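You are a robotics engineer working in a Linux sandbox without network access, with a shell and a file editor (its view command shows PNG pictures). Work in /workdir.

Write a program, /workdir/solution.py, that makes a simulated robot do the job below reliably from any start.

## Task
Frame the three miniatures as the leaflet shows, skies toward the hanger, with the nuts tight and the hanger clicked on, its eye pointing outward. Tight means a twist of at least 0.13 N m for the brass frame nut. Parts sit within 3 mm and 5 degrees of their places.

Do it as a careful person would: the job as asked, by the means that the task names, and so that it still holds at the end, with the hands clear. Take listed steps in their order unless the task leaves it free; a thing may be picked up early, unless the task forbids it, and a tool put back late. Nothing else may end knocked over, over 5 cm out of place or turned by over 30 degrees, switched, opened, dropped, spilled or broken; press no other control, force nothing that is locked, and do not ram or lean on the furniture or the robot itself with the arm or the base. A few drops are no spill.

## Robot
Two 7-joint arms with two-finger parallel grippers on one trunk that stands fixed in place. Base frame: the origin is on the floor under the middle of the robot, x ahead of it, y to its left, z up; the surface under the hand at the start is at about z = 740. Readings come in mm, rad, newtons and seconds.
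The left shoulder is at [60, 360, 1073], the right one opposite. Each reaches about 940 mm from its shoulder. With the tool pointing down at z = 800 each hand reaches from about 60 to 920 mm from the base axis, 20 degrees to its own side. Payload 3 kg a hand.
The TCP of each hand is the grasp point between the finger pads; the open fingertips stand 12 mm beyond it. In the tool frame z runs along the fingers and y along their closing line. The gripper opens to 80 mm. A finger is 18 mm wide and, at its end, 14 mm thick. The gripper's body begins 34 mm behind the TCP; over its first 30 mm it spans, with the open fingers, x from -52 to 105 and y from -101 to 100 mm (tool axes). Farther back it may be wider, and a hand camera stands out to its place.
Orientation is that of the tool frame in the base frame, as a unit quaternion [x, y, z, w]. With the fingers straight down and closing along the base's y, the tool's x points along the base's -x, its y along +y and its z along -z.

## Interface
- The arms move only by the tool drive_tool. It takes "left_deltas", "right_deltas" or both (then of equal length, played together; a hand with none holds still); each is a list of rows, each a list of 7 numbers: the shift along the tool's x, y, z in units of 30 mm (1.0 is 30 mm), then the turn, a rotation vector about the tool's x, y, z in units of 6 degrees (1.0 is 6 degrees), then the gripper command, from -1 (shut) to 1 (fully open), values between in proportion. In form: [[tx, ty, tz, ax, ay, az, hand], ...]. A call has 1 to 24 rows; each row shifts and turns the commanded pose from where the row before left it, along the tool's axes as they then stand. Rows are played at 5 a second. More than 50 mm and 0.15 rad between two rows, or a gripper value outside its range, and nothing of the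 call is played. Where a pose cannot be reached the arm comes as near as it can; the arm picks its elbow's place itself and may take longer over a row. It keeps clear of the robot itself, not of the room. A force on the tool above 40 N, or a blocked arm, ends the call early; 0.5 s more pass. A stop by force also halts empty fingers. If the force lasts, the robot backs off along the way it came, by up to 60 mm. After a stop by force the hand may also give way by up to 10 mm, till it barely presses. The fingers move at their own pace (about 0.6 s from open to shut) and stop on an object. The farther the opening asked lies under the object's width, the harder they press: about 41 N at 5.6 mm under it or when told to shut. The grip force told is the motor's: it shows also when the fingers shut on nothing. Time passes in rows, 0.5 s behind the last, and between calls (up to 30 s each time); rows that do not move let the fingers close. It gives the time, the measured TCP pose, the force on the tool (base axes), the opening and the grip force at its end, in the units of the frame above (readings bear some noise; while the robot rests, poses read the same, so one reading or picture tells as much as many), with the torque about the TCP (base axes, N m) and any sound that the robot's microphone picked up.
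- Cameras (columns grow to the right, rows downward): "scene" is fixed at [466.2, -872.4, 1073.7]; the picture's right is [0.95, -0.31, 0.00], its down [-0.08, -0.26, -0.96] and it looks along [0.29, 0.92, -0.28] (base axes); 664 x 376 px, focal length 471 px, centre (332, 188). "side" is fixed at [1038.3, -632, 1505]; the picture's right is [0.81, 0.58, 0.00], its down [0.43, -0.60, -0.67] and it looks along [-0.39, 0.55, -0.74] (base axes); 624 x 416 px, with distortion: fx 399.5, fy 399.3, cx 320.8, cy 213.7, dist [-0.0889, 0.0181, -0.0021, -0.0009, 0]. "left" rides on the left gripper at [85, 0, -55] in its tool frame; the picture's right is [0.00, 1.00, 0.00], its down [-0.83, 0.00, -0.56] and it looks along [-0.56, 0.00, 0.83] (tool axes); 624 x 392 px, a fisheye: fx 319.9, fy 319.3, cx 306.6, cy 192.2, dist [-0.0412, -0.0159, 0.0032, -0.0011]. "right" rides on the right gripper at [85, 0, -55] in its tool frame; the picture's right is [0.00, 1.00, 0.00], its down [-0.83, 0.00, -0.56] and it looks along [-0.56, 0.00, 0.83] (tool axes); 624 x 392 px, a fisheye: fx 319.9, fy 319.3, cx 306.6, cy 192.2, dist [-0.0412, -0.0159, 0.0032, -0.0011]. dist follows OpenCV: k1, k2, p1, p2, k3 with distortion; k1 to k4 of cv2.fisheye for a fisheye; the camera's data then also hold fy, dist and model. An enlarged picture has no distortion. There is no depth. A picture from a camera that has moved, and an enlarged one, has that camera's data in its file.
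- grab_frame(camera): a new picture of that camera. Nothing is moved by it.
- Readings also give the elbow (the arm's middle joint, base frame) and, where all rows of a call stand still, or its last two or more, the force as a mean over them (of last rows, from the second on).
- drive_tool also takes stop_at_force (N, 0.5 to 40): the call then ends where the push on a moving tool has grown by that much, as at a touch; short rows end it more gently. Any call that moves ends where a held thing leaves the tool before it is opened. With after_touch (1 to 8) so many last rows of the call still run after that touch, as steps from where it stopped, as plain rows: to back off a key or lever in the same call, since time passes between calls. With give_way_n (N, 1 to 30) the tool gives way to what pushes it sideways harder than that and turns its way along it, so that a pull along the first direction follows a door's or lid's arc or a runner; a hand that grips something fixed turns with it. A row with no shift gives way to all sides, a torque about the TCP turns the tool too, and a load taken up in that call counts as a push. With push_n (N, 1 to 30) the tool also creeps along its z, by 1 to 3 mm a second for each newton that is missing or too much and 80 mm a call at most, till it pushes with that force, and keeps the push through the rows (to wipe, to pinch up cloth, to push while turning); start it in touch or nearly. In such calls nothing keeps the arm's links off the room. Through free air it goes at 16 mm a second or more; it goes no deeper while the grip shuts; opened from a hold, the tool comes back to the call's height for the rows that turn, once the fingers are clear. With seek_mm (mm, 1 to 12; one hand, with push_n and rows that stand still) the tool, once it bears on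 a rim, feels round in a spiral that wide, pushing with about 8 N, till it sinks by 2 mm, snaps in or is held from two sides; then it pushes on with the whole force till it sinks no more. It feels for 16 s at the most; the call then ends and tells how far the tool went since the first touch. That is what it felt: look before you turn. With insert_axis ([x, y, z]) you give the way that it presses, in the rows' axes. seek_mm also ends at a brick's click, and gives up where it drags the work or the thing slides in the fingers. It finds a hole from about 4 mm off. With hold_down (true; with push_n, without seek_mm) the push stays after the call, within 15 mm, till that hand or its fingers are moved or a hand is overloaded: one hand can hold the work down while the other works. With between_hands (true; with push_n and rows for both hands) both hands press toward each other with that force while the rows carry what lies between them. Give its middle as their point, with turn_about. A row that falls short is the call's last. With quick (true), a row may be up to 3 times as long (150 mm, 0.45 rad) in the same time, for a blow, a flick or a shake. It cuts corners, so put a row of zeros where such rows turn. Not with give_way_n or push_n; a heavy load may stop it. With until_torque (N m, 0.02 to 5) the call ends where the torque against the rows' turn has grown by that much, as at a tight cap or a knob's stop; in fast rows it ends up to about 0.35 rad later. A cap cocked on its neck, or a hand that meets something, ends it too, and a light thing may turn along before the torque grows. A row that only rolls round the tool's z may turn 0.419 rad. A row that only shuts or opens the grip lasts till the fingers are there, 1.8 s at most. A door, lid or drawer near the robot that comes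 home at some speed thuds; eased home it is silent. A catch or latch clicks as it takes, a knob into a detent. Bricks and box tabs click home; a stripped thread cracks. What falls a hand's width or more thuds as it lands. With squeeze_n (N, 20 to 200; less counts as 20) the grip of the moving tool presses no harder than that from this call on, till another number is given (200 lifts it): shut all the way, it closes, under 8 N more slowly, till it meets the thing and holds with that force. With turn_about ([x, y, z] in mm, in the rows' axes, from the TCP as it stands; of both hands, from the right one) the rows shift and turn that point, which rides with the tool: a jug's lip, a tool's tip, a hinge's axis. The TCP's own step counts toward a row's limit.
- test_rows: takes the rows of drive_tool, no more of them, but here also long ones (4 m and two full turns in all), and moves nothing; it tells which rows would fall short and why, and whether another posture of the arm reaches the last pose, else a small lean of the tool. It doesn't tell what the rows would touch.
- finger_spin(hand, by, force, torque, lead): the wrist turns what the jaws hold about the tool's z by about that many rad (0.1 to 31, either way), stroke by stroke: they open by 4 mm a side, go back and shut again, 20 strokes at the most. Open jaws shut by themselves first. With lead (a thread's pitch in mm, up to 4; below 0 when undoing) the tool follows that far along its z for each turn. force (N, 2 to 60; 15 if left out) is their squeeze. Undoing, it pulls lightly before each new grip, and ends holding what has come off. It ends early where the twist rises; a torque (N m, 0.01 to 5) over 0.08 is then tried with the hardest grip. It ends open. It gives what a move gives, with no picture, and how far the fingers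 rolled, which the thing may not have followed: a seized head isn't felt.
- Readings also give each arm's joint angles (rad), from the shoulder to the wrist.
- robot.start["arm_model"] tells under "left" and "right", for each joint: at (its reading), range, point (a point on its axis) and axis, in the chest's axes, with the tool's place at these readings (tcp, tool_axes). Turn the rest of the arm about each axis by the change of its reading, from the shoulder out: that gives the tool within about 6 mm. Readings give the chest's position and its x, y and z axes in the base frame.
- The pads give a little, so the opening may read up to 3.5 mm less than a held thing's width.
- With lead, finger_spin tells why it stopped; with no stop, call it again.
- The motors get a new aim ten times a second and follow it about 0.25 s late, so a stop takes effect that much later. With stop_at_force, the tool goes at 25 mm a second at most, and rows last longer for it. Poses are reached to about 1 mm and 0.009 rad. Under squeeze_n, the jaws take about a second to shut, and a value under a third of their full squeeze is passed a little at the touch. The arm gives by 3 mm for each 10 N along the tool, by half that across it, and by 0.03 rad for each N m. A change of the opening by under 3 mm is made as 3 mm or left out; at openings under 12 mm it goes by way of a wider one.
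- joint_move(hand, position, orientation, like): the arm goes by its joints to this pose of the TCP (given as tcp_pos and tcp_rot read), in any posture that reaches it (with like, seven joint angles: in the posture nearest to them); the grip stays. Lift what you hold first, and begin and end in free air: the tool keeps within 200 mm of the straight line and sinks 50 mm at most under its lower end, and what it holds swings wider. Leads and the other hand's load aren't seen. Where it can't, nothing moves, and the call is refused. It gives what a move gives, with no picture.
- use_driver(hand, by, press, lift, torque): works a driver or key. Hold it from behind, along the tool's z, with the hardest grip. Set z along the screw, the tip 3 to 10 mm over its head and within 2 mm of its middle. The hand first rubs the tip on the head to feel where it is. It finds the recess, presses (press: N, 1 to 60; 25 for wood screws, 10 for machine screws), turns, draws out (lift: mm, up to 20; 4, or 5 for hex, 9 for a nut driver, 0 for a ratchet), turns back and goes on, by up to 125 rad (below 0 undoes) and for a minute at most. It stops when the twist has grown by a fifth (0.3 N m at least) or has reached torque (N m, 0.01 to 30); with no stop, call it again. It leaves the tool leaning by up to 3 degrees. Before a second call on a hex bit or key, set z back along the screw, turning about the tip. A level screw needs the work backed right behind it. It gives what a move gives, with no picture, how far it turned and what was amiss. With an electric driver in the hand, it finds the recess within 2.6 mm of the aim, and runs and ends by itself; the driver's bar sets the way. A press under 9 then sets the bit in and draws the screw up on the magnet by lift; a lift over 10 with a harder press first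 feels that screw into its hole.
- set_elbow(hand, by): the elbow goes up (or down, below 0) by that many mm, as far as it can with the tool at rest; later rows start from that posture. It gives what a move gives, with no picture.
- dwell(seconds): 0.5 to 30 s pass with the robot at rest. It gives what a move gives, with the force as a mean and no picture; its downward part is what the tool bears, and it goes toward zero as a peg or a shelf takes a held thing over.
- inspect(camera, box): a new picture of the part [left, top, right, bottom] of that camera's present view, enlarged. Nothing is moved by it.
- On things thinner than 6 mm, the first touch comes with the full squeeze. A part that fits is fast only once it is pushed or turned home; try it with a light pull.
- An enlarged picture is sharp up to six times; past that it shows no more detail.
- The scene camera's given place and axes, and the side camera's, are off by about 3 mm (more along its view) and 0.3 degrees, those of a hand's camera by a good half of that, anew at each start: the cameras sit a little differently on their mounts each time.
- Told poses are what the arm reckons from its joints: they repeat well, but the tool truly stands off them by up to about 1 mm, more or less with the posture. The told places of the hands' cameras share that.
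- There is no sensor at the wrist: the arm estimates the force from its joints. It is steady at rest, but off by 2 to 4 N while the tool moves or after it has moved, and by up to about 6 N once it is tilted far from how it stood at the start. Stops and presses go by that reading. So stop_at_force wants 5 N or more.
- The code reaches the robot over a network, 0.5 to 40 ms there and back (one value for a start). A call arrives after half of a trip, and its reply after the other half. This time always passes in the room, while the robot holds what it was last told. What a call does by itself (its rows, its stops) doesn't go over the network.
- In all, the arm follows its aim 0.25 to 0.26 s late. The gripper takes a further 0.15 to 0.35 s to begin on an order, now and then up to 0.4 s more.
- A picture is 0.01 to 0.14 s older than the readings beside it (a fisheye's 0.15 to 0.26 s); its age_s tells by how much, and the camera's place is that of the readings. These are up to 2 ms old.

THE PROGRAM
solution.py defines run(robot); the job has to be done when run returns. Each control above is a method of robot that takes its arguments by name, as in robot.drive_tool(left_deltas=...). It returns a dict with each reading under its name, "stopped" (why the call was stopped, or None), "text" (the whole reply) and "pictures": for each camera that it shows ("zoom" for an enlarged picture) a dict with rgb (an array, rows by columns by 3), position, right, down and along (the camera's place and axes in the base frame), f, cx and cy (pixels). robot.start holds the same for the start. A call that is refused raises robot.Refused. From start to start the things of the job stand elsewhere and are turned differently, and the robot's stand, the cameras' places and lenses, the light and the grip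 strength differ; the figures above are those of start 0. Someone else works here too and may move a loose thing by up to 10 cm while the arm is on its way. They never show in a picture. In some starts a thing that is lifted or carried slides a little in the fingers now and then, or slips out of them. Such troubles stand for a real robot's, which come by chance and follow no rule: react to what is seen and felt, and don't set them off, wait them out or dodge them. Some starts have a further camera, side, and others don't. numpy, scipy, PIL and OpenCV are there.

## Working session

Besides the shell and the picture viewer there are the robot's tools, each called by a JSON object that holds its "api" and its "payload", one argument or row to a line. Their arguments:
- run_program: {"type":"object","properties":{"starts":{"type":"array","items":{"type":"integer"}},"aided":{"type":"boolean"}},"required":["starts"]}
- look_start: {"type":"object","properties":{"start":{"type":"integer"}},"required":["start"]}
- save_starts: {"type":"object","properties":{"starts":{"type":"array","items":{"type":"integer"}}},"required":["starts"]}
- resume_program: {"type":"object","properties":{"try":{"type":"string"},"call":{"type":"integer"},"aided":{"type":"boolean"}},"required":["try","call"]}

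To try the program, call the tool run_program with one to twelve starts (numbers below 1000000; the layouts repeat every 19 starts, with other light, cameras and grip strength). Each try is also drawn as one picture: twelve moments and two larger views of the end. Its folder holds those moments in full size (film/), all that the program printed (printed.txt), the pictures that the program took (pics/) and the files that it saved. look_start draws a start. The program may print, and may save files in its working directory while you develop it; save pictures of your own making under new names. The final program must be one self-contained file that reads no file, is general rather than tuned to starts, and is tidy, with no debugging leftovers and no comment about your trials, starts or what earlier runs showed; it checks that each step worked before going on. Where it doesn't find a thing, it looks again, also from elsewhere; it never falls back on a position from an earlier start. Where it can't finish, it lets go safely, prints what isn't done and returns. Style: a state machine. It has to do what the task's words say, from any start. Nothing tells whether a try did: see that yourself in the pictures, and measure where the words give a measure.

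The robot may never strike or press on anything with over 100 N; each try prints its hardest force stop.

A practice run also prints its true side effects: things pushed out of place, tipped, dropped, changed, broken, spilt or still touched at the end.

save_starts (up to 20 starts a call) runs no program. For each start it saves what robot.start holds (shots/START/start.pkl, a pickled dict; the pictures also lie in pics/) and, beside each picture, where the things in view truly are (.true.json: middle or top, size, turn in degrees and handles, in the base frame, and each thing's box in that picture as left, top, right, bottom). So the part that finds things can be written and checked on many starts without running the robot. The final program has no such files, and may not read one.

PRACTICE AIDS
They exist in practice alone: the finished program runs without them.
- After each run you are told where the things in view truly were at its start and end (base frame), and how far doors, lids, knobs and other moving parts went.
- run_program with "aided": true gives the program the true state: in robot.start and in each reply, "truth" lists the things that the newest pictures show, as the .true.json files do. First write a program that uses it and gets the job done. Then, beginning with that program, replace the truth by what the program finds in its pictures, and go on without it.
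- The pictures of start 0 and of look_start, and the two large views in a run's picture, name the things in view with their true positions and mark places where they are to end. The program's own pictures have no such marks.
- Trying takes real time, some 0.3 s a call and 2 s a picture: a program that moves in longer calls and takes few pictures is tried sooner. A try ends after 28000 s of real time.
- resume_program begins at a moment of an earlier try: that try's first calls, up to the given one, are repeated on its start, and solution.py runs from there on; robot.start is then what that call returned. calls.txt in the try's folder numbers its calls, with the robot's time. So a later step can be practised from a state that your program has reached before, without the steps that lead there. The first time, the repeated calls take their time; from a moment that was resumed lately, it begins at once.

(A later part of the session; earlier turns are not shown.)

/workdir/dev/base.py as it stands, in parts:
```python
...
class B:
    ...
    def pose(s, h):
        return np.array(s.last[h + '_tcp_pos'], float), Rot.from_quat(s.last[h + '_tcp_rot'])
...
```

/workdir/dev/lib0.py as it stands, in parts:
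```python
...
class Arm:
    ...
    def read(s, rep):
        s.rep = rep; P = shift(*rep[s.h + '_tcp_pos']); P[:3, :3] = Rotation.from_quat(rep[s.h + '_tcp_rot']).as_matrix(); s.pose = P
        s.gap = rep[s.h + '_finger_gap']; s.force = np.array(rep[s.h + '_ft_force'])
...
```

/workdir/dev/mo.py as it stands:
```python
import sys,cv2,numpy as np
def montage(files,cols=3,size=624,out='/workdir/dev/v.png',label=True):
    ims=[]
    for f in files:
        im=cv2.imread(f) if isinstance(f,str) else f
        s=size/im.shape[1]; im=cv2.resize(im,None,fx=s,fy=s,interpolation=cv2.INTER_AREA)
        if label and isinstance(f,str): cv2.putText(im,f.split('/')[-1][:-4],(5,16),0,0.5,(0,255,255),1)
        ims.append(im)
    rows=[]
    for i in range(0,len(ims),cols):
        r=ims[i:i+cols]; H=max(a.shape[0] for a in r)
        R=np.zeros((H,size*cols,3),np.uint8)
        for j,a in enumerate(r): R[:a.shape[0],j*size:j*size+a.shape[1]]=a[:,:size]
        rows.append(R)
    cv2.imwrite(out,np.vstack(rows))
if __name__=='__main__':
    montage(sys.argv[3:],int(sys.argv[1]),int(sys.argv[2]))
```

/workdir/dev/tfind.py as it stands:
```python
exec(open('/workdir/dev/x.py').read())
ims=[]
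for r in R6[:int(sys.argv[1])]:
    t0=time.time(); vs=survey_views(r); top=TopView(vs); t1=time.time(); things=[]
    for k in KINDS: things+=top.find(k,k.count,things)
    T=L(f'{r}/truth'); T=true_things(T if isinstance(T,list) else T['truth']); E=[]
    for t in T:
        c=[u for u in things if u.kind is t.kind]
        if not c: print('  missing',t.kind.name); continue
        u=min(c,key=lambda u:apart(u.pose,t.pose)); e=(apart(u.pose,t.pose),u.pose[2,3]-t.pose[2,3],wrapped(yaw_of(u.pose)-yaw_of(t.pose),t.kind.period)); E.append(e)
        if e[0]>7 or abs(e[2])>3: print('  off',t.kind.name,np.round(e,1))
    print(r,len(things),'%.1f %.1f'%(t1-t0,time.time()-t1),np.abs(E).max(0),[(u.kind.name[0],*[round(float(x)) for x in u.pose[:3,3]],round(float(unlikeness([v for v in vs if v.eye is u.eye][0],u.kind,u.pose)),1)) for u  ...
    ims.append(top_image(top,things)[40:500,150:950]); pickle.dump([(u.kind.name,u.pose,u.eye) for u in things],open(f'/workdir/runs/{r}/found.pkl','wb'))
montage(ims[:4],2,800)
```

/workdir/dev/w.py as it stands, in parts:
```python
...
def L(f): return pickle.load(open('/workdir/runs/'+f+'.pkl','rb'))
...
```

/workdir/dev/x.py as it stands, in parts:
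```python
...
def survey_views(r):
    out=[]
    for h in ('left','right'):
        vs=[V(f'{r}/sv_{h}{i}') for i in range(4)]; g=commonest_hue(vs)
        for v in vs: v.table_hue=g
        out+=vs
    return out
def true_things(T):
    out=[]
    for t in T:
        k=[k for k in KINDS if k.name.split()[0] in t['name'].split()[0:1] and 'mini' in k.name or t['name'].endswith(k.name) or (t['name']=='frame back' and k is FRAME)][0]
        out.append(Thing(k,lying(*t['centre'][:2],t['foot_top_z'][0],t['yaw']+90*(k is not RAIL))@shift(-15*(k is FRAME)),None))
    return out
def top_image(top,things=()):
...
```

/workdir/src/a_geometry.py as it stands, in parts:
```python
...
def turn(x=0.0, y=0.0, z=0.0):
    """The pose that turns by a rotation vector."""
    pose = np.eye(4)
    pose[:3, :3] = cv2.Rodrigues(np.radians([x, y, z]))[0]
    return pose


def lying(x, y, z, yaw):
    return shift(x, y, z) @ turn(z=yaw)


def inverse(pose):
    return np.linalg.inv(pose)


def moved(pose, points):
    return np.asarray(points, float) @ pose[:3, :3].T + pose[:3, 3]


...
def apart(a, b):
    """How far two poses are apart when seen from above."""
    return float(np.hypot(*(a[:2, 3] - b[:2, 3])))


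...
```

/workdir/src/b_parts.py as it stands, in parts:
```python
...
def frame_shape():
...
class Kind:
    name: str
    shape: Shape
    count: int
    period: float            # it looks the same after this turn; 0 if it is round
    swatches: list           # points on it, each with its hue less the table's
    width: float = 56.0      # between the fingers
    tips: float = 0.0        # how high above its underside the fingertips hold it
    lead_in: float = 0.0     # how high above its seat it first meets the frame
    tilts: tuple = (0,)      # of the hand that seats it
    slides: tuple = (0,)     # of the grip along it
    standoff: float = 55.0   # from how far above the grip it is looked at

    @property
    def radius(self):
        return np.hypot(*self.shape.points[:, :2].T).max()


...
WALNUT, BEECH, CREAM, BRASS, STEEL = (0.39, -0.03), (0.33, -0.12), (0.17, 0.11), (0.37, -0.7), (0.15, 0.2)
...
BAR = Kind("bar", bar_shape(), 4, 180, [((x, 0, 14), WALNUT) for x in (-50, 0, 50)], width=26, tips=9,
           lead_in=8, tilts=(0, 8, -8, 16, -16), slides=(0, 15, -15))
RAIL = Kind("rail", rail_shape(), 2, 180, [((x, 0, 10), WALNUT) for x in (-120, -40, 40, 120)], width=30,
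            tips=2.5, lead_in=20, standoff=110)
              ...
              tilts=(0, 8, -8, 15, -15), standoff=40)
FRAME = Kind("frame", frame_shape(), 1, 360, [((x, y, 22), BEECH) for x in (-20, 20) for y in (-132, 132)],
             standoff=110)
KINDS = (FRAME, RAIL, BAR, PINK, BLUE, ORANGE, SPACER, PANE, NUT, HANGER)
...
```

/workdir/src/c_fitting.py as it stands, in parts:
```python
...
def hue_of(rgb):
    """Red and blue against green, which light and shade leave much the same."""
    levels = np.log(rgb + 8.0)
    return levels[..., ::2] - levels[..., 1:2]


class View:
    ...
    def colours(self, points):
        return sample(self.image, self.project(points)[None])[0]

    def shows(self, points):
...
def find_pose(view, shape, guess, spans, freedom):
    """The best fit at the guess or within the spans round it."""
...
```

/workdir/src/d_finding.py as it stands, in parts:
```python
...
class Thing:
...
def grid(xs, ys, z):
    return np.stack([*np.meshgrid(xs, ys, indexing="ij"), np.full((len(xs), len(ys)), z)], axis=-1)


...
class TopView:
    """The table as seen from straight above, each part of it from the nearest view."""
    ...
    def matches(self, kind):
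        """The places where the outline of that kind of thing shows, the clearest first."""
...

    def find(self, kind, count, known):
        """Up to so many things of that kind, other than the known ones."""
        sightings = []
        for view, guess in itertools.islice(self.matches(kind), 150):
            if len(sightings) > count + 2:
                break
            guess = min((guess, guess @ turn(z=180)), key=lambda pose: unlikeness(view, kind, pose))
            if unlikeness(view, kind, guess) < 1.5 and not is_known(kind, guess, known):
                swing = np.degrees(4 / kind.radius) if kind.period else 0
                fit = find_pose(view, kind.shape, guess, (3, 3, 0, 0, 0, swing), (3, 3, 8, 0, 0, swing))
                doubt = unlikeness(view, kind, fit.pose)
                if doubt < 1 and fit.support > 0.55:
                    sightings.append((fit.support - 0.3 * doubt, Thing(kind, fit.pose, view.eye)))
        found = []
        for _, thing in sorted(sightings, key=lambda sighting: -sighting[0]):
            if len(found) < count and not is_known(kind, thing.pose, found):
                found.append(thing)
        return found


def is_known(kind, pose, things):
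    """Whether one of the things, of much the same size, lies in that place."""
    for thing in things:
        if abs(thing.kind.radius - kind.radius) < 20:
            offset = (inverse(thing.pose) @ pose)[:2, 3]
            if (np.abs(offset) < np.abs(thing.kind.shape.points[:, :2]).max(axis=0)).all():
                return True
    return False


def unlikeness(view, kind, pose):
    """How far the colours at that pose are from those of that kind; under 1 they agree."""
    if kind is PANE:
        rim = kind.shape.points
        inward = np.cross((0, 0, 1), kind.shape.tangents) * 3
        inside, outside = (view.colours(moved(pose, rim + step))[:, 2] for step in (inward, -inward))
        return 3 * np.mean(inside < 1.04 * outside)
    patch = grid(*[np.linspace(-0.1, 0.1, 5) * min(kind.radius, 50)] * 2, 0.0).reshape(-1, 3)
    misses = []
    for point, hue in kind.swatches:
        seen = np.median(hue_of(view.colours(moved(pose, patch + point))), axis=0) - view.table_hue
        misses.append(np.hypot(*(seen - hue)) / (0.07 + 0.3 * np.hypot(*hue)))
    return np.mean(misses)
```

View /workdir/dev/v.png

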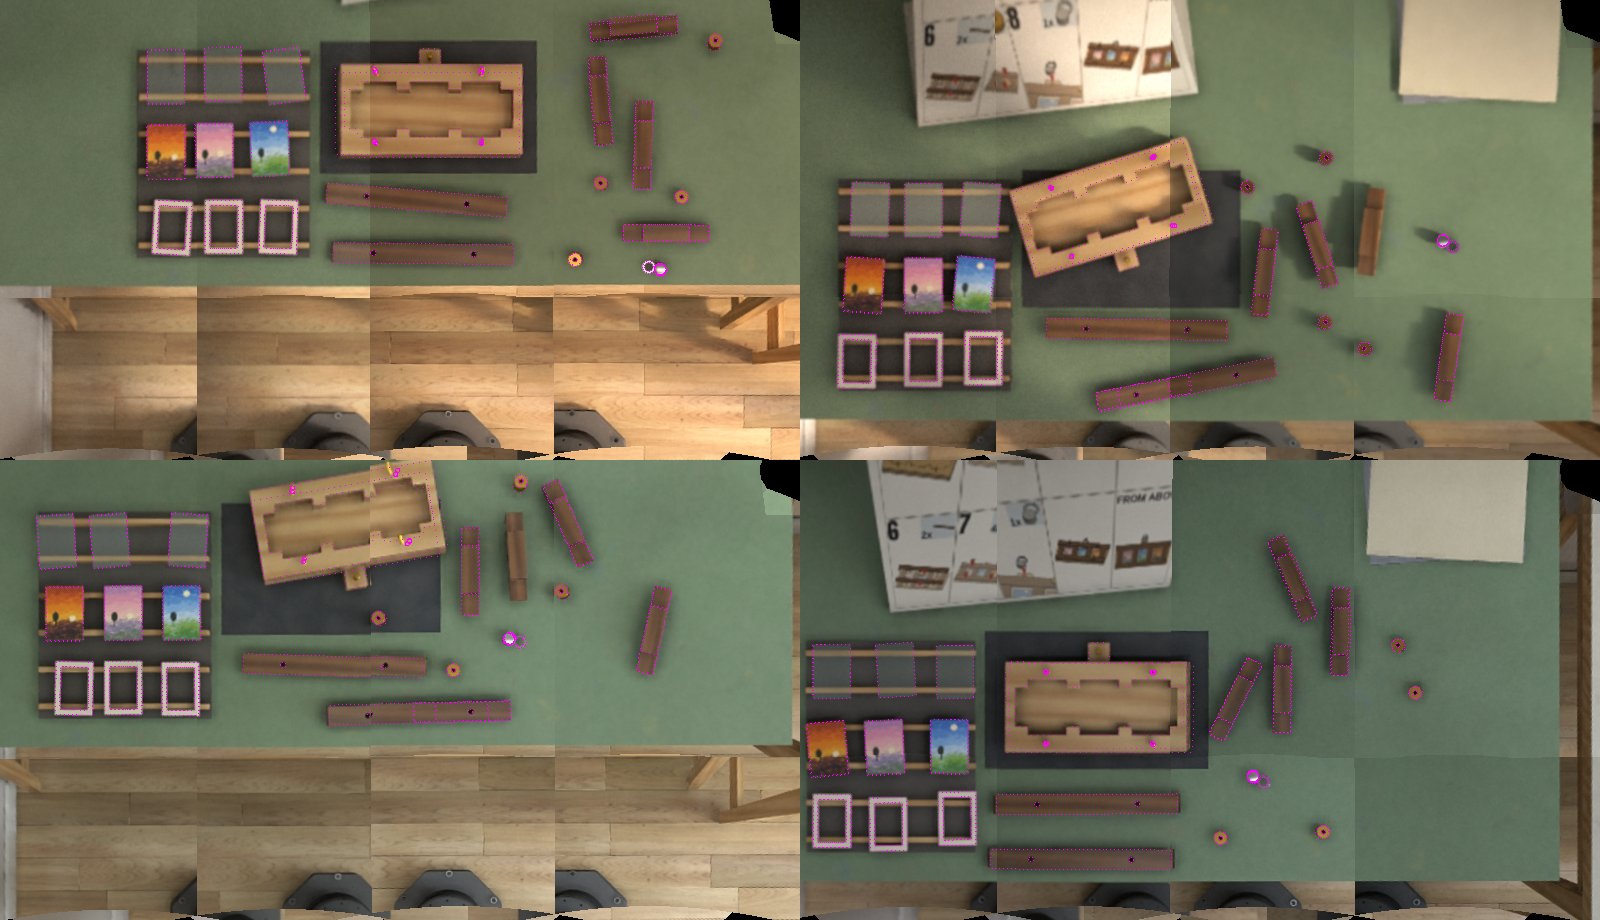

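View /workdir/start0/pics/000_side.png

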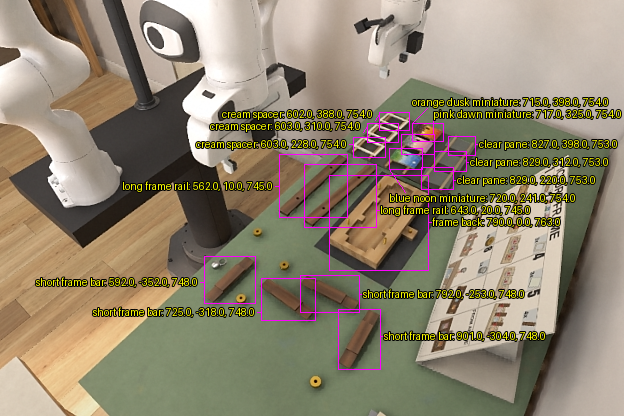

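```bash
cd /workdir && python3 -c "
import json,glob,numpy as np
for s in range(19):
    T={}
    for f in glob.glob(f'shots/{s}/pics/*.true.json'):
        for t in json.load(open(f))['things']: T[(t['name'],tuple(t['centre']))]=t
    T=list(T.values())
    g=lambda n:[(int(t['centre'][0]),int(t['centre'][1]),int(t['yaw']+90*(n!='rail'))) for t in T if t['name'].endswith(n)]
    fl=np.array([t['centre'] for t in T if t['name'].split()[-1] in('miniature','pane','spacer')])
    print(s,'F',g('back'),[t['foot_top_z'] for t in T if t['name']=='frame back'][0],'flats',fl.min(0)[:2],fl.max(0)[:2],'R',g('rail'),'B',g('bar'))
"
```

```text
0 F [(790, 0, 0)] [742.0, 784.0] flats [602. 220.] [829. 398.] R [(562, 10, -91), (643, 20, -95)] B [(792, -253, 5), (901, -304, 95), (725, -318, -2), (592, -352, 269)]
1 F [(617, 174, 197)] [742.0, 784.0] flats [400. 370.] [628. 560.] R [(367, 65, -79), (451, 140, -90)] B [(534, -52, -7), (576, -131, 198), (595, -211, 173), (407, -328, -8)]
2 F [(835, 120, 189)] [742.0, 784.0] flats [601. 361.] [826. 560.] R [(562, 15, 91), (636, 144, -92)] B [(775, -61, 0), (797, -130, 3), (686, -336, 167), (848, -206, 23)]
3 F [(740, 150, 0)] [742.0, 784.0] flats [551. 366.] [779. 556.] R [(537, 136, -89), (590, 145, -90)] B [(621, -95, 112), (718, -173, -64), (636, -309, 102), (850, -159, 23)]
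4 F [(590, 200, 0)] [742.0, 784.0] flats [398. 410.] [629. 604.] R [(346, 224, -90), (430, 215, -90)] B [(585, -7, -27), (600, -78, -1), (768, -94, 202), (687, -166, -1)]
5 F [(690, 100, 0)] [742.0, 784.0] flats [498. 322.] [727. 498.] R [(487, 82, -87), (540, 95, -90)] B [(704, -116, 16), (799, -239, -7), (580, -206, 93), (608, -350, 165)]
6 F [(740, 150, 0)] [742.0, 784.0] flats [553. 360.] [783. 560.] R [(505, 115, -86), (572, 157, -93)] B [(759, -206, 94), (868, -34, 4), (658, -114, 176), (604, -293, 30)]
7 F [(790, 50, 0)] [742.0, 784.0] flats [601. 257.] [829. 448.] R [(586, 32, -93), (647, 59, -89)] B [(813, -171, 5), (627, -417, 177), (912, -248, -7), (889, -402, 5)]
8 F [(672, 203, 1)] [742.0, 784.0] flats [503. 408.] [727. 598.] R [(448, 218, -87), (522, 187, -93)] B [(727, -29, 8), (740, 31, 186), (482, -25, 45), (687, -142, 3)]
9 F [(789, 80, -6)] [742.0, 784.0] flats [553. 272.] [777. 463.] R [(511, 37, -87), (580, 71, -84)] B [(837, -127, 201), (718, -170, 96), (702, -318, 6), (706, -446, 30)]
10 F [(754, 68, 192)] [742.0, 784.0] flats [553. 272.] [777. 437.] R [(528, 55, -90), (593, 54, -91)] B [(787, -167, 163), (738, -234, 3), (759, -282, 0), (762, -395, -57)]
11 F [(740, 100, 0)] [742.0, 784.0] flats [553. 322.] [779. 506.] R [(523, 94, 87), (583, 100, -92)] B [(896, 105, -89), (833, -126, 65), (838, -278, 203), (622, -315, 20)]
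12 F [(740, 150, 0)] [742.0, 784.0] flats [553. 366.] [778. 557.] R [(530, 152, -90), (590, 145, -90)] B [(729, -99, -26), (870, 161, 90), (664, -181, -2), (692, -300, 100)]
13 F [(640, 200, 0)] [742.0, 784.0] flats [453. 422.] [681. 598.] R [(413, 190, -86), (491, 220, -93)] B [(479, -14, 160), (603, -77, 0), (619, -161, 5), (775, 38, 78)]
14 F [(740, 150, 0)] [742.0, 784.0] flats [549. 366.] [777. 549.] R [(538, 114, -91), (593, 134, -88)] B [(858, -58, 20), (777, -134, 12), (802, -230, 44), (765, -373, 187)]
15 F [(690, 0, 0)] [742.0, 784.0] flats [503. 222.] [727. 398.] R [(467, -1, -84), (560, 41, 93)] B [(836, -261, 4), (515, -442, 13), (685, -309, 0), (790, -374, -6)]
16 F [(608, 91, 6)] [742.0, 784.0] flats [401. 312.] [632. 504.] R [(391, 119, -92), (448, 96, -90)] B [(623, -177, -50), (363, -214, 77), (437, -288, 261), (702, -279, 192)]
17 F [(751, 25, -1)] [742.0, 784.0] flats [501. 216.] [730. 399.] R [(454, 0, -91), (514, 14, -90)] B [(709, -345, -61), (573, -500, 216), (550, -289, -24), (795, -502, -22)]
18 F [(740, 50, 0)] [742.0, 784.0] flats [551. 272.] [777. 448.] R [(537, -153, -88), (593, 64, -89)] B [(594, -359, 208), (806, -160, 177), (770, -461, 266), (853, -321, 80)]
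```

```bash
cd /workdir && grep -h settle runs/008_start34/printed.txt runs/008_start53/printed.txt | tr '\n' ';' | cut -c1-2500; echo; grep -h -B3 "left the tool" runs/00[78]_start15/printed.txt | cut -c1-330; grep -h " spin" runs/008_start53/printed.txt | head -4 | cut -c1-420; grep -A12 "== 19" runs/008_start34/printed.txt | cut -c1-300
```

```text
  settle 2 [-0.11 -0.07  0.52] 0.0;  settle 2 [ 0.01 -0.14 -0.08] 0.06;  settle 3 [ 0.01 -0.13  0.03] 0.06;  settle 4 [-0.09  0.15 -0.09] 0.06;  settle 0 [ 0.23  0.01 -1.05] 0.17;  settle 4 [ 0.03 -0.12  0.3 ] -0.5;  settle 1 [-0.01  0.06  1.02] -0.42;  settle 5 [0.09 0.56 0.13] 0.15;  settle 0 [-0.04  0.22 -0.33] -0.11;  settle 5 [-0.34 -0.18  0.27] -0.11;  settle 5 [ 0.26  0.02 -0.13] 0.35;  settle 5 [-0.14 -0.35 -0.25] -0.4;  settle 2 [ 0.07  0.07 -0.78] -0.16;  settle 3 [-0.13  0.18 -0.79] 0.3;  settle 0 [ 0.07 -0.13 -0.08] -0.16;  settle 1 [ 0.04 -0.2  -0.21] -0.13;  settle 1 [ 0.05 -0.03 -0.15] -0.09;  settle 5 [-0.06 -0.07 -0.72] 0.17;  settle 3 [-0.21  0.06  0.73] -0.05;  settle 1 [ 0.14 -0.11  0.93] 0.16;  settle 5 [ 0.27 -0.35  1.95] 0.23;  settle 0 [-0.04 -0.07 -0.07] 0.22;  settle 1 [-0.01 -0.2  -0.17] 0.11;  settle 4 [-0.11  0.07 -0.23] 0.11;  settle 1 [-0.02  0.07 -0.16] -0.24;  settle 2 [ 0.06  0.21 -0.93] -0.01;  settle 4 [-0.04 -0.09  0.47] -0.21;  settle 1 [0.04 0.02 0.86] 0.05;  settle 5 [ 0.09 -0.02  0.15] -0.07;  settle 1 [0.09 0.08 0.45] -0.07;  settle 0 [0.09 0.18 0.35] -0.07;  settle 1 [-0.15  0.02  0.32] 0.47;  settle 5 [ 0.05 -0.08 -0.28] 0.02;  settle 5 [-0.05 -0.09  0.01] 0.02;  settle 3 [-0.1  -0.04 -0.78] -0.22;  settle 0 [-0.2   0.15 -0.36] -0.22;  settle 0 [0.2  0.08 0.31] 0.24;  settle 3 [-0.14  0.03  0.18] -0.13;  settle 1 [-0.17  0.01  0.96] -0.16;  settle 5 [ 0.16 -0.5  -0.47] 0.24;  settle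 3 [ 0.06 -0.2  -0.66] -0.08;  settle 3 [-0.09  0.03  0.38] 0.18;  settle 1 [-0.19  0.03 -0.32] -0.28;  settle 2 [ 0.11  0.13 -0.43] 0.18;  settle 3 [-0.21 -0.1   0.44] -0.15;  settle 5 [0.33 0.18 1.5 ] -0.18;  settle 2 [ 0.04 -0.17  1.9 ] 0.28;  settle 3 [ 0.16 -0.06  2.9 ] 0.15;  settle 2 [ 0.23 -0.07  3.77] -0.07;  settle 3 [0.08 0.2  2.87] -0.34;  settle 5 [-0.08 -0.15  1.8 ] -0.16;  settle 2 [0.13 0.05 0.05] -0.16;  settle 1 [ 0.15  0.06 -0.57] -0.16;  settle 2 [ 0.01  0.09 -0.71] 0.3;  settle 4 [ 0.02  0.05 -1.21] 0.03;

 down t 505.6 [466.5  -1.4 752.5] yaw 96.0 F [0.4 0.3 0.8] T [-0.13, 0.06, -0.05] gap 37.8 0.0 
 shut t 507.5 [466.4  -1.5 752.6] yaw 96.0 F [0.1 0.5 1.1] T [-0.15, -0.03, 0.07] gap 29.6 24.6 
 lift t 508.8 [466.6  -1.5 802.1] yaw 96.0 F [-0.8  0.1  0. ] T [-0.09, -0.14, 0.01] gap 29.6 24.7 
SHORT right [726.    0.  820.9] stopped in row 3 (right hand): the held thing left the tool; the commanded pose is now the measured one
 over t 509.7 [542.9  -1.5 807.5] yaw 94.3 F [-0.3  0.   0.4] T [-0.14, -0.12, 0.01] gap 23.4 0.0 stopped in row 3 (right hand): the held thing left the tool; the commanded pose is now the measured one
--
== 8 pane
 part [-0.07 -0.14 -1.47] 0.8109756097560976
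 shut t 230.9 [726.2 222.6 762.8] yaw 0.3 F [-1.   2.4  1.7] T [-0.08, -0.24, -0.26] gap 54.6 41.0 
SHORT left [675.04 -76.16 817.6 ] stopped in row 7 (left hand): the held thing left the tool; the commanded pose is now the measured one
 spin t 538.5 [725.8  76.5 794.6] yaw -69.9 F [-2.3 -0.9  1.7] T [-0.03, -0.09, 0.0] gap 32.0 0.0 fingers rolled: 16.93 | strokes: 6
 spin t 598.4 [723.9  77.  792.6] yaw -70.5 F [-2.  -0.9  0.6] T [-0.04, -0.08, 0.02] gap 31.9 0.1 fingers rolled: 15.708 | strokes: 6
 spin t 632.5 [722.4  77.3 792. ] yaw 49.0 F [-3.5 -0.1  2.6] T [-0.05, -0.25, 0.0] gap 32.0 0.0 fingers rolled: 5.009 | strokes: 4 | stopped: the twist at the wrist rose to the torque asked for
 spin t 673.8 [625.3 -76.8 796.6] yaw 80.0 F [-0.1 -1.2  0.5] T [0.06, 0.11, 0.08] gap 0.2 0.0 fingers rolled: 1.745 | strokes: 2 | stopped: the grip shut on nothing
== 19 hanger
 part [-1.31 -0.73 -0.43] 0.9562902302791225
 shut t 749.9 [ 654.4 -224.5  755. ] yaw -87.5 F [ 0.2 -2.7  0.8] T [0.15, -0.04, 0.04] gap 17.2 32.7 
 held [ 1.22 -0.07  0.17] [0.48 0.47 0.46] 0.89 [0.34 0.05 0.23 0.18 0.1  0.21]
 tip [-0.25 -0.23 -0.01] 0.72
  settle 4 [-0.04 -0.09  0.47] -0.21
 lowered t 766.7 [754.9  -1.3 775. ] yaw -0.5 F [ 2.9 -1.6  3. ] T [0.28, 0.18, -0.07] gap 17.2 32.7 stopped in row 8 (right hand): the force on the tool changed by as much as was asked; the commanded pose now lies on the row's line, as far along as the tool got
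  above goal [ 0.26 -0.19  7.77]
 push t 768.3 [755.7  -1.1 767.9] yaw -0.5 F [ 0.5 -3.1  8.7] T [0.21, -0.01, -0.03] gap 17.2 33.3 
  above goal [1.06 0.01 0.67]
 push t 769.8 [756.9  -0.8 765.2] yaw -0.5 F [-3.9 -5.9 22.8] T [0.16, 0.24, -0.01] gap 17.2 33.2 
  above goal [ 2.26  0.31 -2.03]
SHORT right [756.9  -0.8 835.2] 
```

```bash
cd /workdir && python3 - <<'E'
import re
p='src/b_parts.py'; s=open(p).read()
s=s.replace('''FRAME = Kind("frame", frame_shape(), 1, 360, [((x, y, 22), BEECH) for x in (-20, 20) for y in (-132, 132)],
             standoff=110)''','''FRAME = Kind("frame", frame_shape(), 1, 360, standoff=110,
             swatches=[((x, side * y, z), BEECH) for x, y, z in ((-20, 131, 22), (20, 131, 22), (88, 8, 10))
                       for side in (-1, 1)])''')
open(p,'w').write(s)
p='src/d_finding.py'; s=open(p).read()
a=s.index('    def find(self'); b=s.index('def unlikeness')
s=s[:a]+'''    def find(self, kind, count, known):
        """Up to so many things of that kind, other than the known ones, the surest first."""
        sightings, sure = [], []
        for view, guess in itertools.islice(self.matches(kind), 150):
            if len(sure) >= count or len(sightings) > count + 8:
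                break
            guess = min((guess, guess @ turn(z=180)), key=lambda pose: unlikeness(view, kind, pose))
            if unlikeness(view, kind, guess) > 1.5 or is_known(kind, guess, known + sure):
                continue
            freedom = (3, 3, kind.radius / 20, 0, 0, kind.swing)
            fit = find_pose(view, kind.shape, guess, (3, 3, 0, 0, 0, kind.swing), freedom)
            merit = fit.support - 0.4 * unlikeness(view, kind, fit.pose) ** 2
            sightings.append((merit, Thing(kind, fit.pose, view.eye)))
            if merit > 0.75:
                sure.append(sightings[-1][1])
        found = []
        for merit, thing in sorted(sightings, key=lambda sighting: -sighting[0]):
            if merit > 0.2 and len(found) < count and not is_known(kind, thing.pose, found):
                found.append(thing)
                thing.merit = merit
        return found


def is_known(kind, pose, things):
    """Whether one of the things lies in that place, and might be mistaken for that kind."""
    for thing in things:
        if abs(thing.kind.radius - kind.radius) < 20 or (kind, thing.kind) == (BAR, RAIL):
            offset = (inverse(thing.pose) @ pose)[:2, 3]
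            if (np.abs(offset) < 0.8 * np.abs(thing.kind.shape.points[:, :2]).max(axis=0)).all():
                return True
    return False


'''+s[b:]
open(p,'w').write(s)
p='src/b_parts.py'; s=open(p).read()
s=s.replace('''    @property
    def radius(self):
        return np.hypot(*self.shape.points[:, :2].T).max()
''','''    def __post_init__(self):
        self.radius = np.hypot(*self.shape.points[:, :2].T).max()
        self.swing = np.degrees(4 / self.radius) if self.period else 0  # moves its rim by 4 mm
''')
open(p,'w').write(s)
p='dev/tfind.py'; s=open(p).read()
s=s.replace("for r in R6[:int(sys.argv[1])]:","for r in eval(sys.argv[1]):")
s=re.sub(r",\[\(u.kind.name\[0\].*",",' '.join('%s%.2f'%(u.kind.name[:2],u.merit) for u in things))",s)
open(p,'w').write(s)
E
export OMP_NUM_THREADS=1 OPENBLAS_NUM_THREADS=1; (python3 dev/tfind.py 'R6[:5]' > /tmp/a.txt 2>&1 &) ; python3 dev/tfind.py 'R6[5:]'; sleep 10; cat /tmp/a.txt
```

```text
006_start8 21 5.6 11.9 [2.3  2.87 0.48] fr0.97 ra0.92 ra0.78 ba0.93 ba0.92 ba0.90 ba0.75 pi0.99 bl0.99 or0.92 sp0.99 sp0.99 sp0.99 pa1.00 pa1.00 pa1.00 nu1.00 nu0.99 nu0.99 nu0.85 ha0.61
  off bar [220.   -1.1   3.2]
006_start11 21 5.0 15.2 [220.01   3.37   3.19] fr0.83 ra0.93 ra0.76 ba0.86 ba0.86 ba0.82 ba0.67 pi0.99 bl0.96 or0.88 sp1.00 sp1.00 sp1.00 pa1.00 pa0.98 pa0.74 nu0.92 nu0.88 nu0.87 nu0.87 ha0.70
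006_start12 21 4.4 14.4 [1.74 2.58 1.22] fr0.80 ra0.97 ra0.90 ba0.84 ba0.82 ba0.82 ba0.75 pi0.99 bl0.98 or0.84 sp1.00 sp1.00 sp0.99 pa1.00 pa0.99 pa0.97 nu0.92 nu0.90 nu0.88 nu0.87 ha0.66
006_start15 21 4.8 17.3 [2.89 5.48 0.81] fr0.96 ra0.97 ra0.68 ba0.97 ba0.93 ba0.89 ba0.71 pi0.99 bl1.00 or0.92 sp1.00 sp0.99 sp0.98 pa1.00 pa1.00 pa1.00 nu0.94 nu0.93 nu0.85 nu0.85 ha0.51
006_start17 21 6.3 15.3 [3.3  7.85 0.64] fr0.79 ra0.98 ra0.84 ba0.86 ba0.86 ba0.70 ba0.66 pi0.99 bl0.99 or0.86 sp1.00 sp0.99 sp0.98 pa1.00 pa1.00 pa0.90 nu0.91 nu0.89 nu0.82 nu0.79 ha0.52
006_start0 21 5.8 9.9 [3.14 5.62 0.76] fr0.95 ra1.00 ra0.92 ba0.96 ba0.90 ba0.90 ba0.86 pi0.97 bl0.97 or0.97 sp1.00 sp1.00 sp1.00 pa0.88 pa0.88 pa0.86 nu0.96 nu0.90 nu0.88 nu0.87 ha0.55
  off bar [80.7 -2.4 24.5]
006_start1 21 5.4 13.0 [80.74  3.56 24.52] fr0.86 ra0.97 ra0.92 ba0.95 ba0.95 ba0.89 ba0.73 pi0.79 bl0.97 or0.97 sp0.97 sp0.96 sp0.94 pa1.00 pa1.00 pa1.00 nu0.89 nu0.84 nu0.77 nu0.72 ha0.63
006_start2 21 4.5 11.7 [3.76 2.92 0.55] fr0.88 ra0.99 ra0.97 ba0.98 ba0.95 ba0.93 ba0.73 pi0.98 bl0.99 or0.93 sp1.00 sp1.00 sp1.00 pa1.00 pa0.99 pa0.96 nu1.00 nu0.98 nu0.94 nu0.88 ha0.75
006_start4 21 4.8 13.1 [2.79 5.18 1.01] fr0.96 ra0.98 ra0.95 ba0.94 ba0.92 ba0.82 ba0.81 pi0.87 bl0.71 or0.88 sp0.98 sp0.97 sp0.97 pa1.00 pa0.97 pa0.94 nu0.93 nu0.91 nu0.89 nu0.86 ha0.59
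  off bar [263.5  -0.4   8. ]
  off bar [127.7  -1.2  11.2]
006_start7 20 6.5 14.7 [263.49   3.92  11.16] fr0.97 ra0.98 ra0.98 ba0.83 ba0.73 ba0.49 pi0.96 bl0.96 or0.94 sp1.00 sp1.00 sp0.99 pa0.99 pa0.98 pa0.89 nu1.00 nu0.99 nu0.90 nu0.88 ha0.64
```

```bash
cd /workdir && cat > dev/t.py <<'E'
exec(open('/workdir/dev/x.py').read())
ims=[]
for r in ('006_start1','006_start7','006_start11'):
    vs=survey_views(r); top=TopView(vs)
    th=[Thing([k for k in KINDS if k.name==n][0],P,e) for n,P,e in L(r+'/found')]
    T=L(f'{r}/truth'); T=true_things(T if isinstance(T,list) else T['truth'])
    M=list(itertools.islice(top.matches(BAR),400))
    for t in T:
        if t.kind is BAR:
            i=min(range(len(M)),key=lambda i:apart(M[i][1],t.pose)); v,g=M[i]
            f=find_pose(v,BAR.shape,t.pose,(3,3,0,0,0,3),(3,3,3,0,0,3))
            print(r,t.pose[:2,3],i,(inverse(t.pose)@g)[:3,3],round(f.support,2),round(unlikeness(v,BAR,f.pose),2))
    ims.append(top_image(top,th)[0:500,350:950])
montage(ims,3,600)
E
python3 dev/t.py
```

```text
006_start1 [534. -52.] 0 [-1.95 -0.56 -2.85] 0.96 0.17
006_start1 [ 576. -131.] 3 [ 1.69 -1.26 -2.85] 0.94 0.29
006_start1 [ 595. -211.] 1 [-0.04  0.32 -2.85] 0.78 0.4
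006_start1 [ 407. -328.] 2 [-0.95 -0.46 -2.85] 0.99 0.3
006_start7 [ 813. -171.] 0 [-1.78  2.66 -2.85] 0.74 0.23
006_start7 [ 627. -417.] 19 [-1.03  0.46 -2.85] 0.74 0.19
006_start7 [ 912. -248.] 20 [-1.8  -1.74 -2.85] 0.88 0.25
006_start7 [ 889. -402.] 14 [-0.04 -0.51 -2.85] 0.84 0.17
006_start11 [896. 105.] 2 [-1.7  -0.97 -2.85] 0.85 0.26
006_start11 [ 833. -126.] 0 [-1.61  0.35 -2.85] 0.88 0.26
006_start11 [ 838. -278.] 1 [-0.27 -0.63 -2.85] 0.89 0.25
006_start11 [ 622. -315.] 21 [-0.45 -1.23 -2.85] 0.98 0.23
```

View /workdir/dev/v.png

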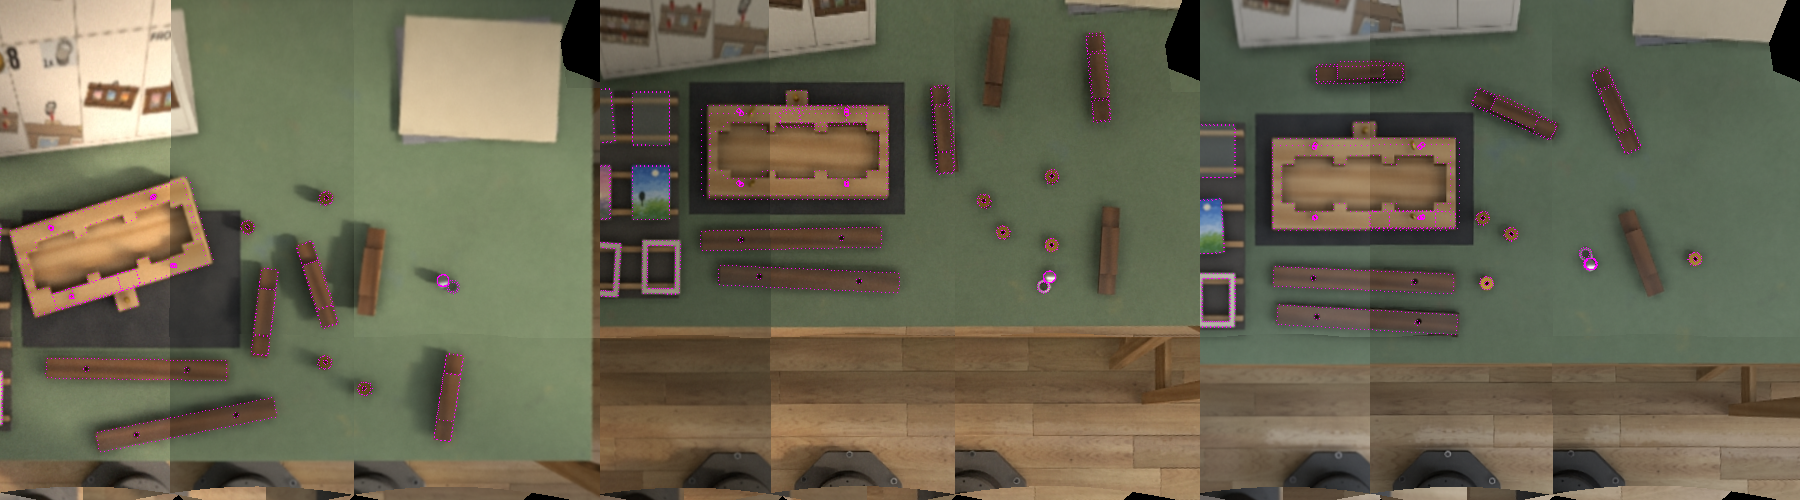

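```bash
cd /workdir && cat > dev/t.py <<'E'
exec(open('/workdir/dev/x.py').read())
for r in R6:
    vs=survey_views(r); top=TopView(vs)
    T=L(f'{r}/truth'); T=true_things(T if isinstance(T,list) else T['truth'])
    def B(P,pts):
        q=moved(P,pts); c=np.round((q[:,:2]-top.points[0,0,:2])/1.5).astype(int); return round(float(np.median(top.brightness[c[:,0],c[:,1]])),2)
    line=np.array([(x,y,0) for x in range(-60,61,5) for y in (-4,0,4)])
    F=[t for t in T if t.kind is FRAME][0].pose
    print(r,[B(t.pose,line) for t in T if t.kind in (BAR,RAIL)],[B(F@lying(x,y,0,90),line) for x in (-53,53) for y in (-70,70)])
    pickle.dump((top.points,top.hue,top.brightness,top.source,top_image(top)),open(f'/tmp/top_{r}.pkl','wb'))
E
python3 dev/t.py
```

```text
006_start0 [0.57, 0.56, 0.59, 0.71, 0.74, 0.65] [1.26, 1.14, 1.23, 1.19]
006_start1 [0.55, 0.57, 0.53, 0.53, 0.59, 0.6] [0.92, 0.94, 0.92, 1.09]
006_start2 [0.61, 0.63, 0.58, 0.55, 0.7, 0.67] [1.15, 1.13, 1.21, 1.25]
006_start4 [0.67, 0.69, 0.6, 0.64, 0.64, 0.61] [1.24, 1.0, 1.27, 1.14]
006_start7 [0.59, 0.67, 0.52, 0.53, 0.7, 0.65] [1.22, 1.1, 1.21, 1.12]
006_start8 [0.6, 0.62, 0.62, 0.62, 0.59, 0.74] [1.19, 1.02, 1.2, 1.08]
006_start11 [0.51, 0.6, 0.52, 0.66, 0.84, 0.75] [1.22, 1.11, 1.3, 1.15]
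006_start12 [0.59, 0.53, 0.65, 0.58, 0.77, 0.7] [1.22, 1.05, 1.24, 1.09]
006_start15 [0.54, 0.74, 0.58, 0.56, 0.59, 0.67] [1.21, 1.14, 1.25, 1.24]
006_start17 [0.55, 0.7, 0.68, 0.58, 0.64, 0.71] [1.21, 1.15, 1.19, 1.14]
```

```bash
cd /workdir && cat > dev/t.py <<'E'
exec(open('/workdir/dev/x.py').read())
ims=[]
points = grid(np.arange(450, 900, 6.0), np.arange(-450, 650, 6.0), TABLE).reshape(-1, 3)
for r in R6:
    vs=survey_views(r); o=[]
    for v in vs:
        c=v.colours(points[v.shows(points)]); m=np.hypot(*(hue_of(c)-v.table_hue).T)<.08; o.append(int(np.median(c[m,1])))
    print(r,o)
    P,hue,br,src,im=pickle.load(open(f'/tmp/top_{r}.pkl','rb'))
    g=(np.linalg.norm(cv2.blur(hue,(3,3)),axis=2)<.13)&(src>=0); w=(br>1.12)&(np.linalg.norm(hue-(.3,.2),axis=2)<.17)
    im[g]=(0,160,0); im[w]=(255,255,0); ims.append(im)
montage(ims,3,600)
E
python3 dev/t.py
```

```text
006_start0 [109, 109, 114, 105, 115, 110, 105, 105]
006_start1 [101, 104, 150, 152, 126, 137, 126, 124]
006_start2 [107, 111, 122, 119, 153, 131, 133, 145]
006_start4 [96, 97, 102, 98, 93, 108, 102, 105]
006_start7 [69, 72, 78, 76, 100, 98, 99, 94]
006_start8 [104, 97, 112, 102, 115, 122, 111, 120]
006_start11 [98, 107, 103, 111, 98, 102, 98, 100]
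006_start12 [104, 95, 97, 107, 91, 89, 82, 86]
006_start15 [111, 118, 114, 107, 105, 110, 122, 102]
006_start17 [83, 86, 88, 84, 136, 111, 120, 105]
```

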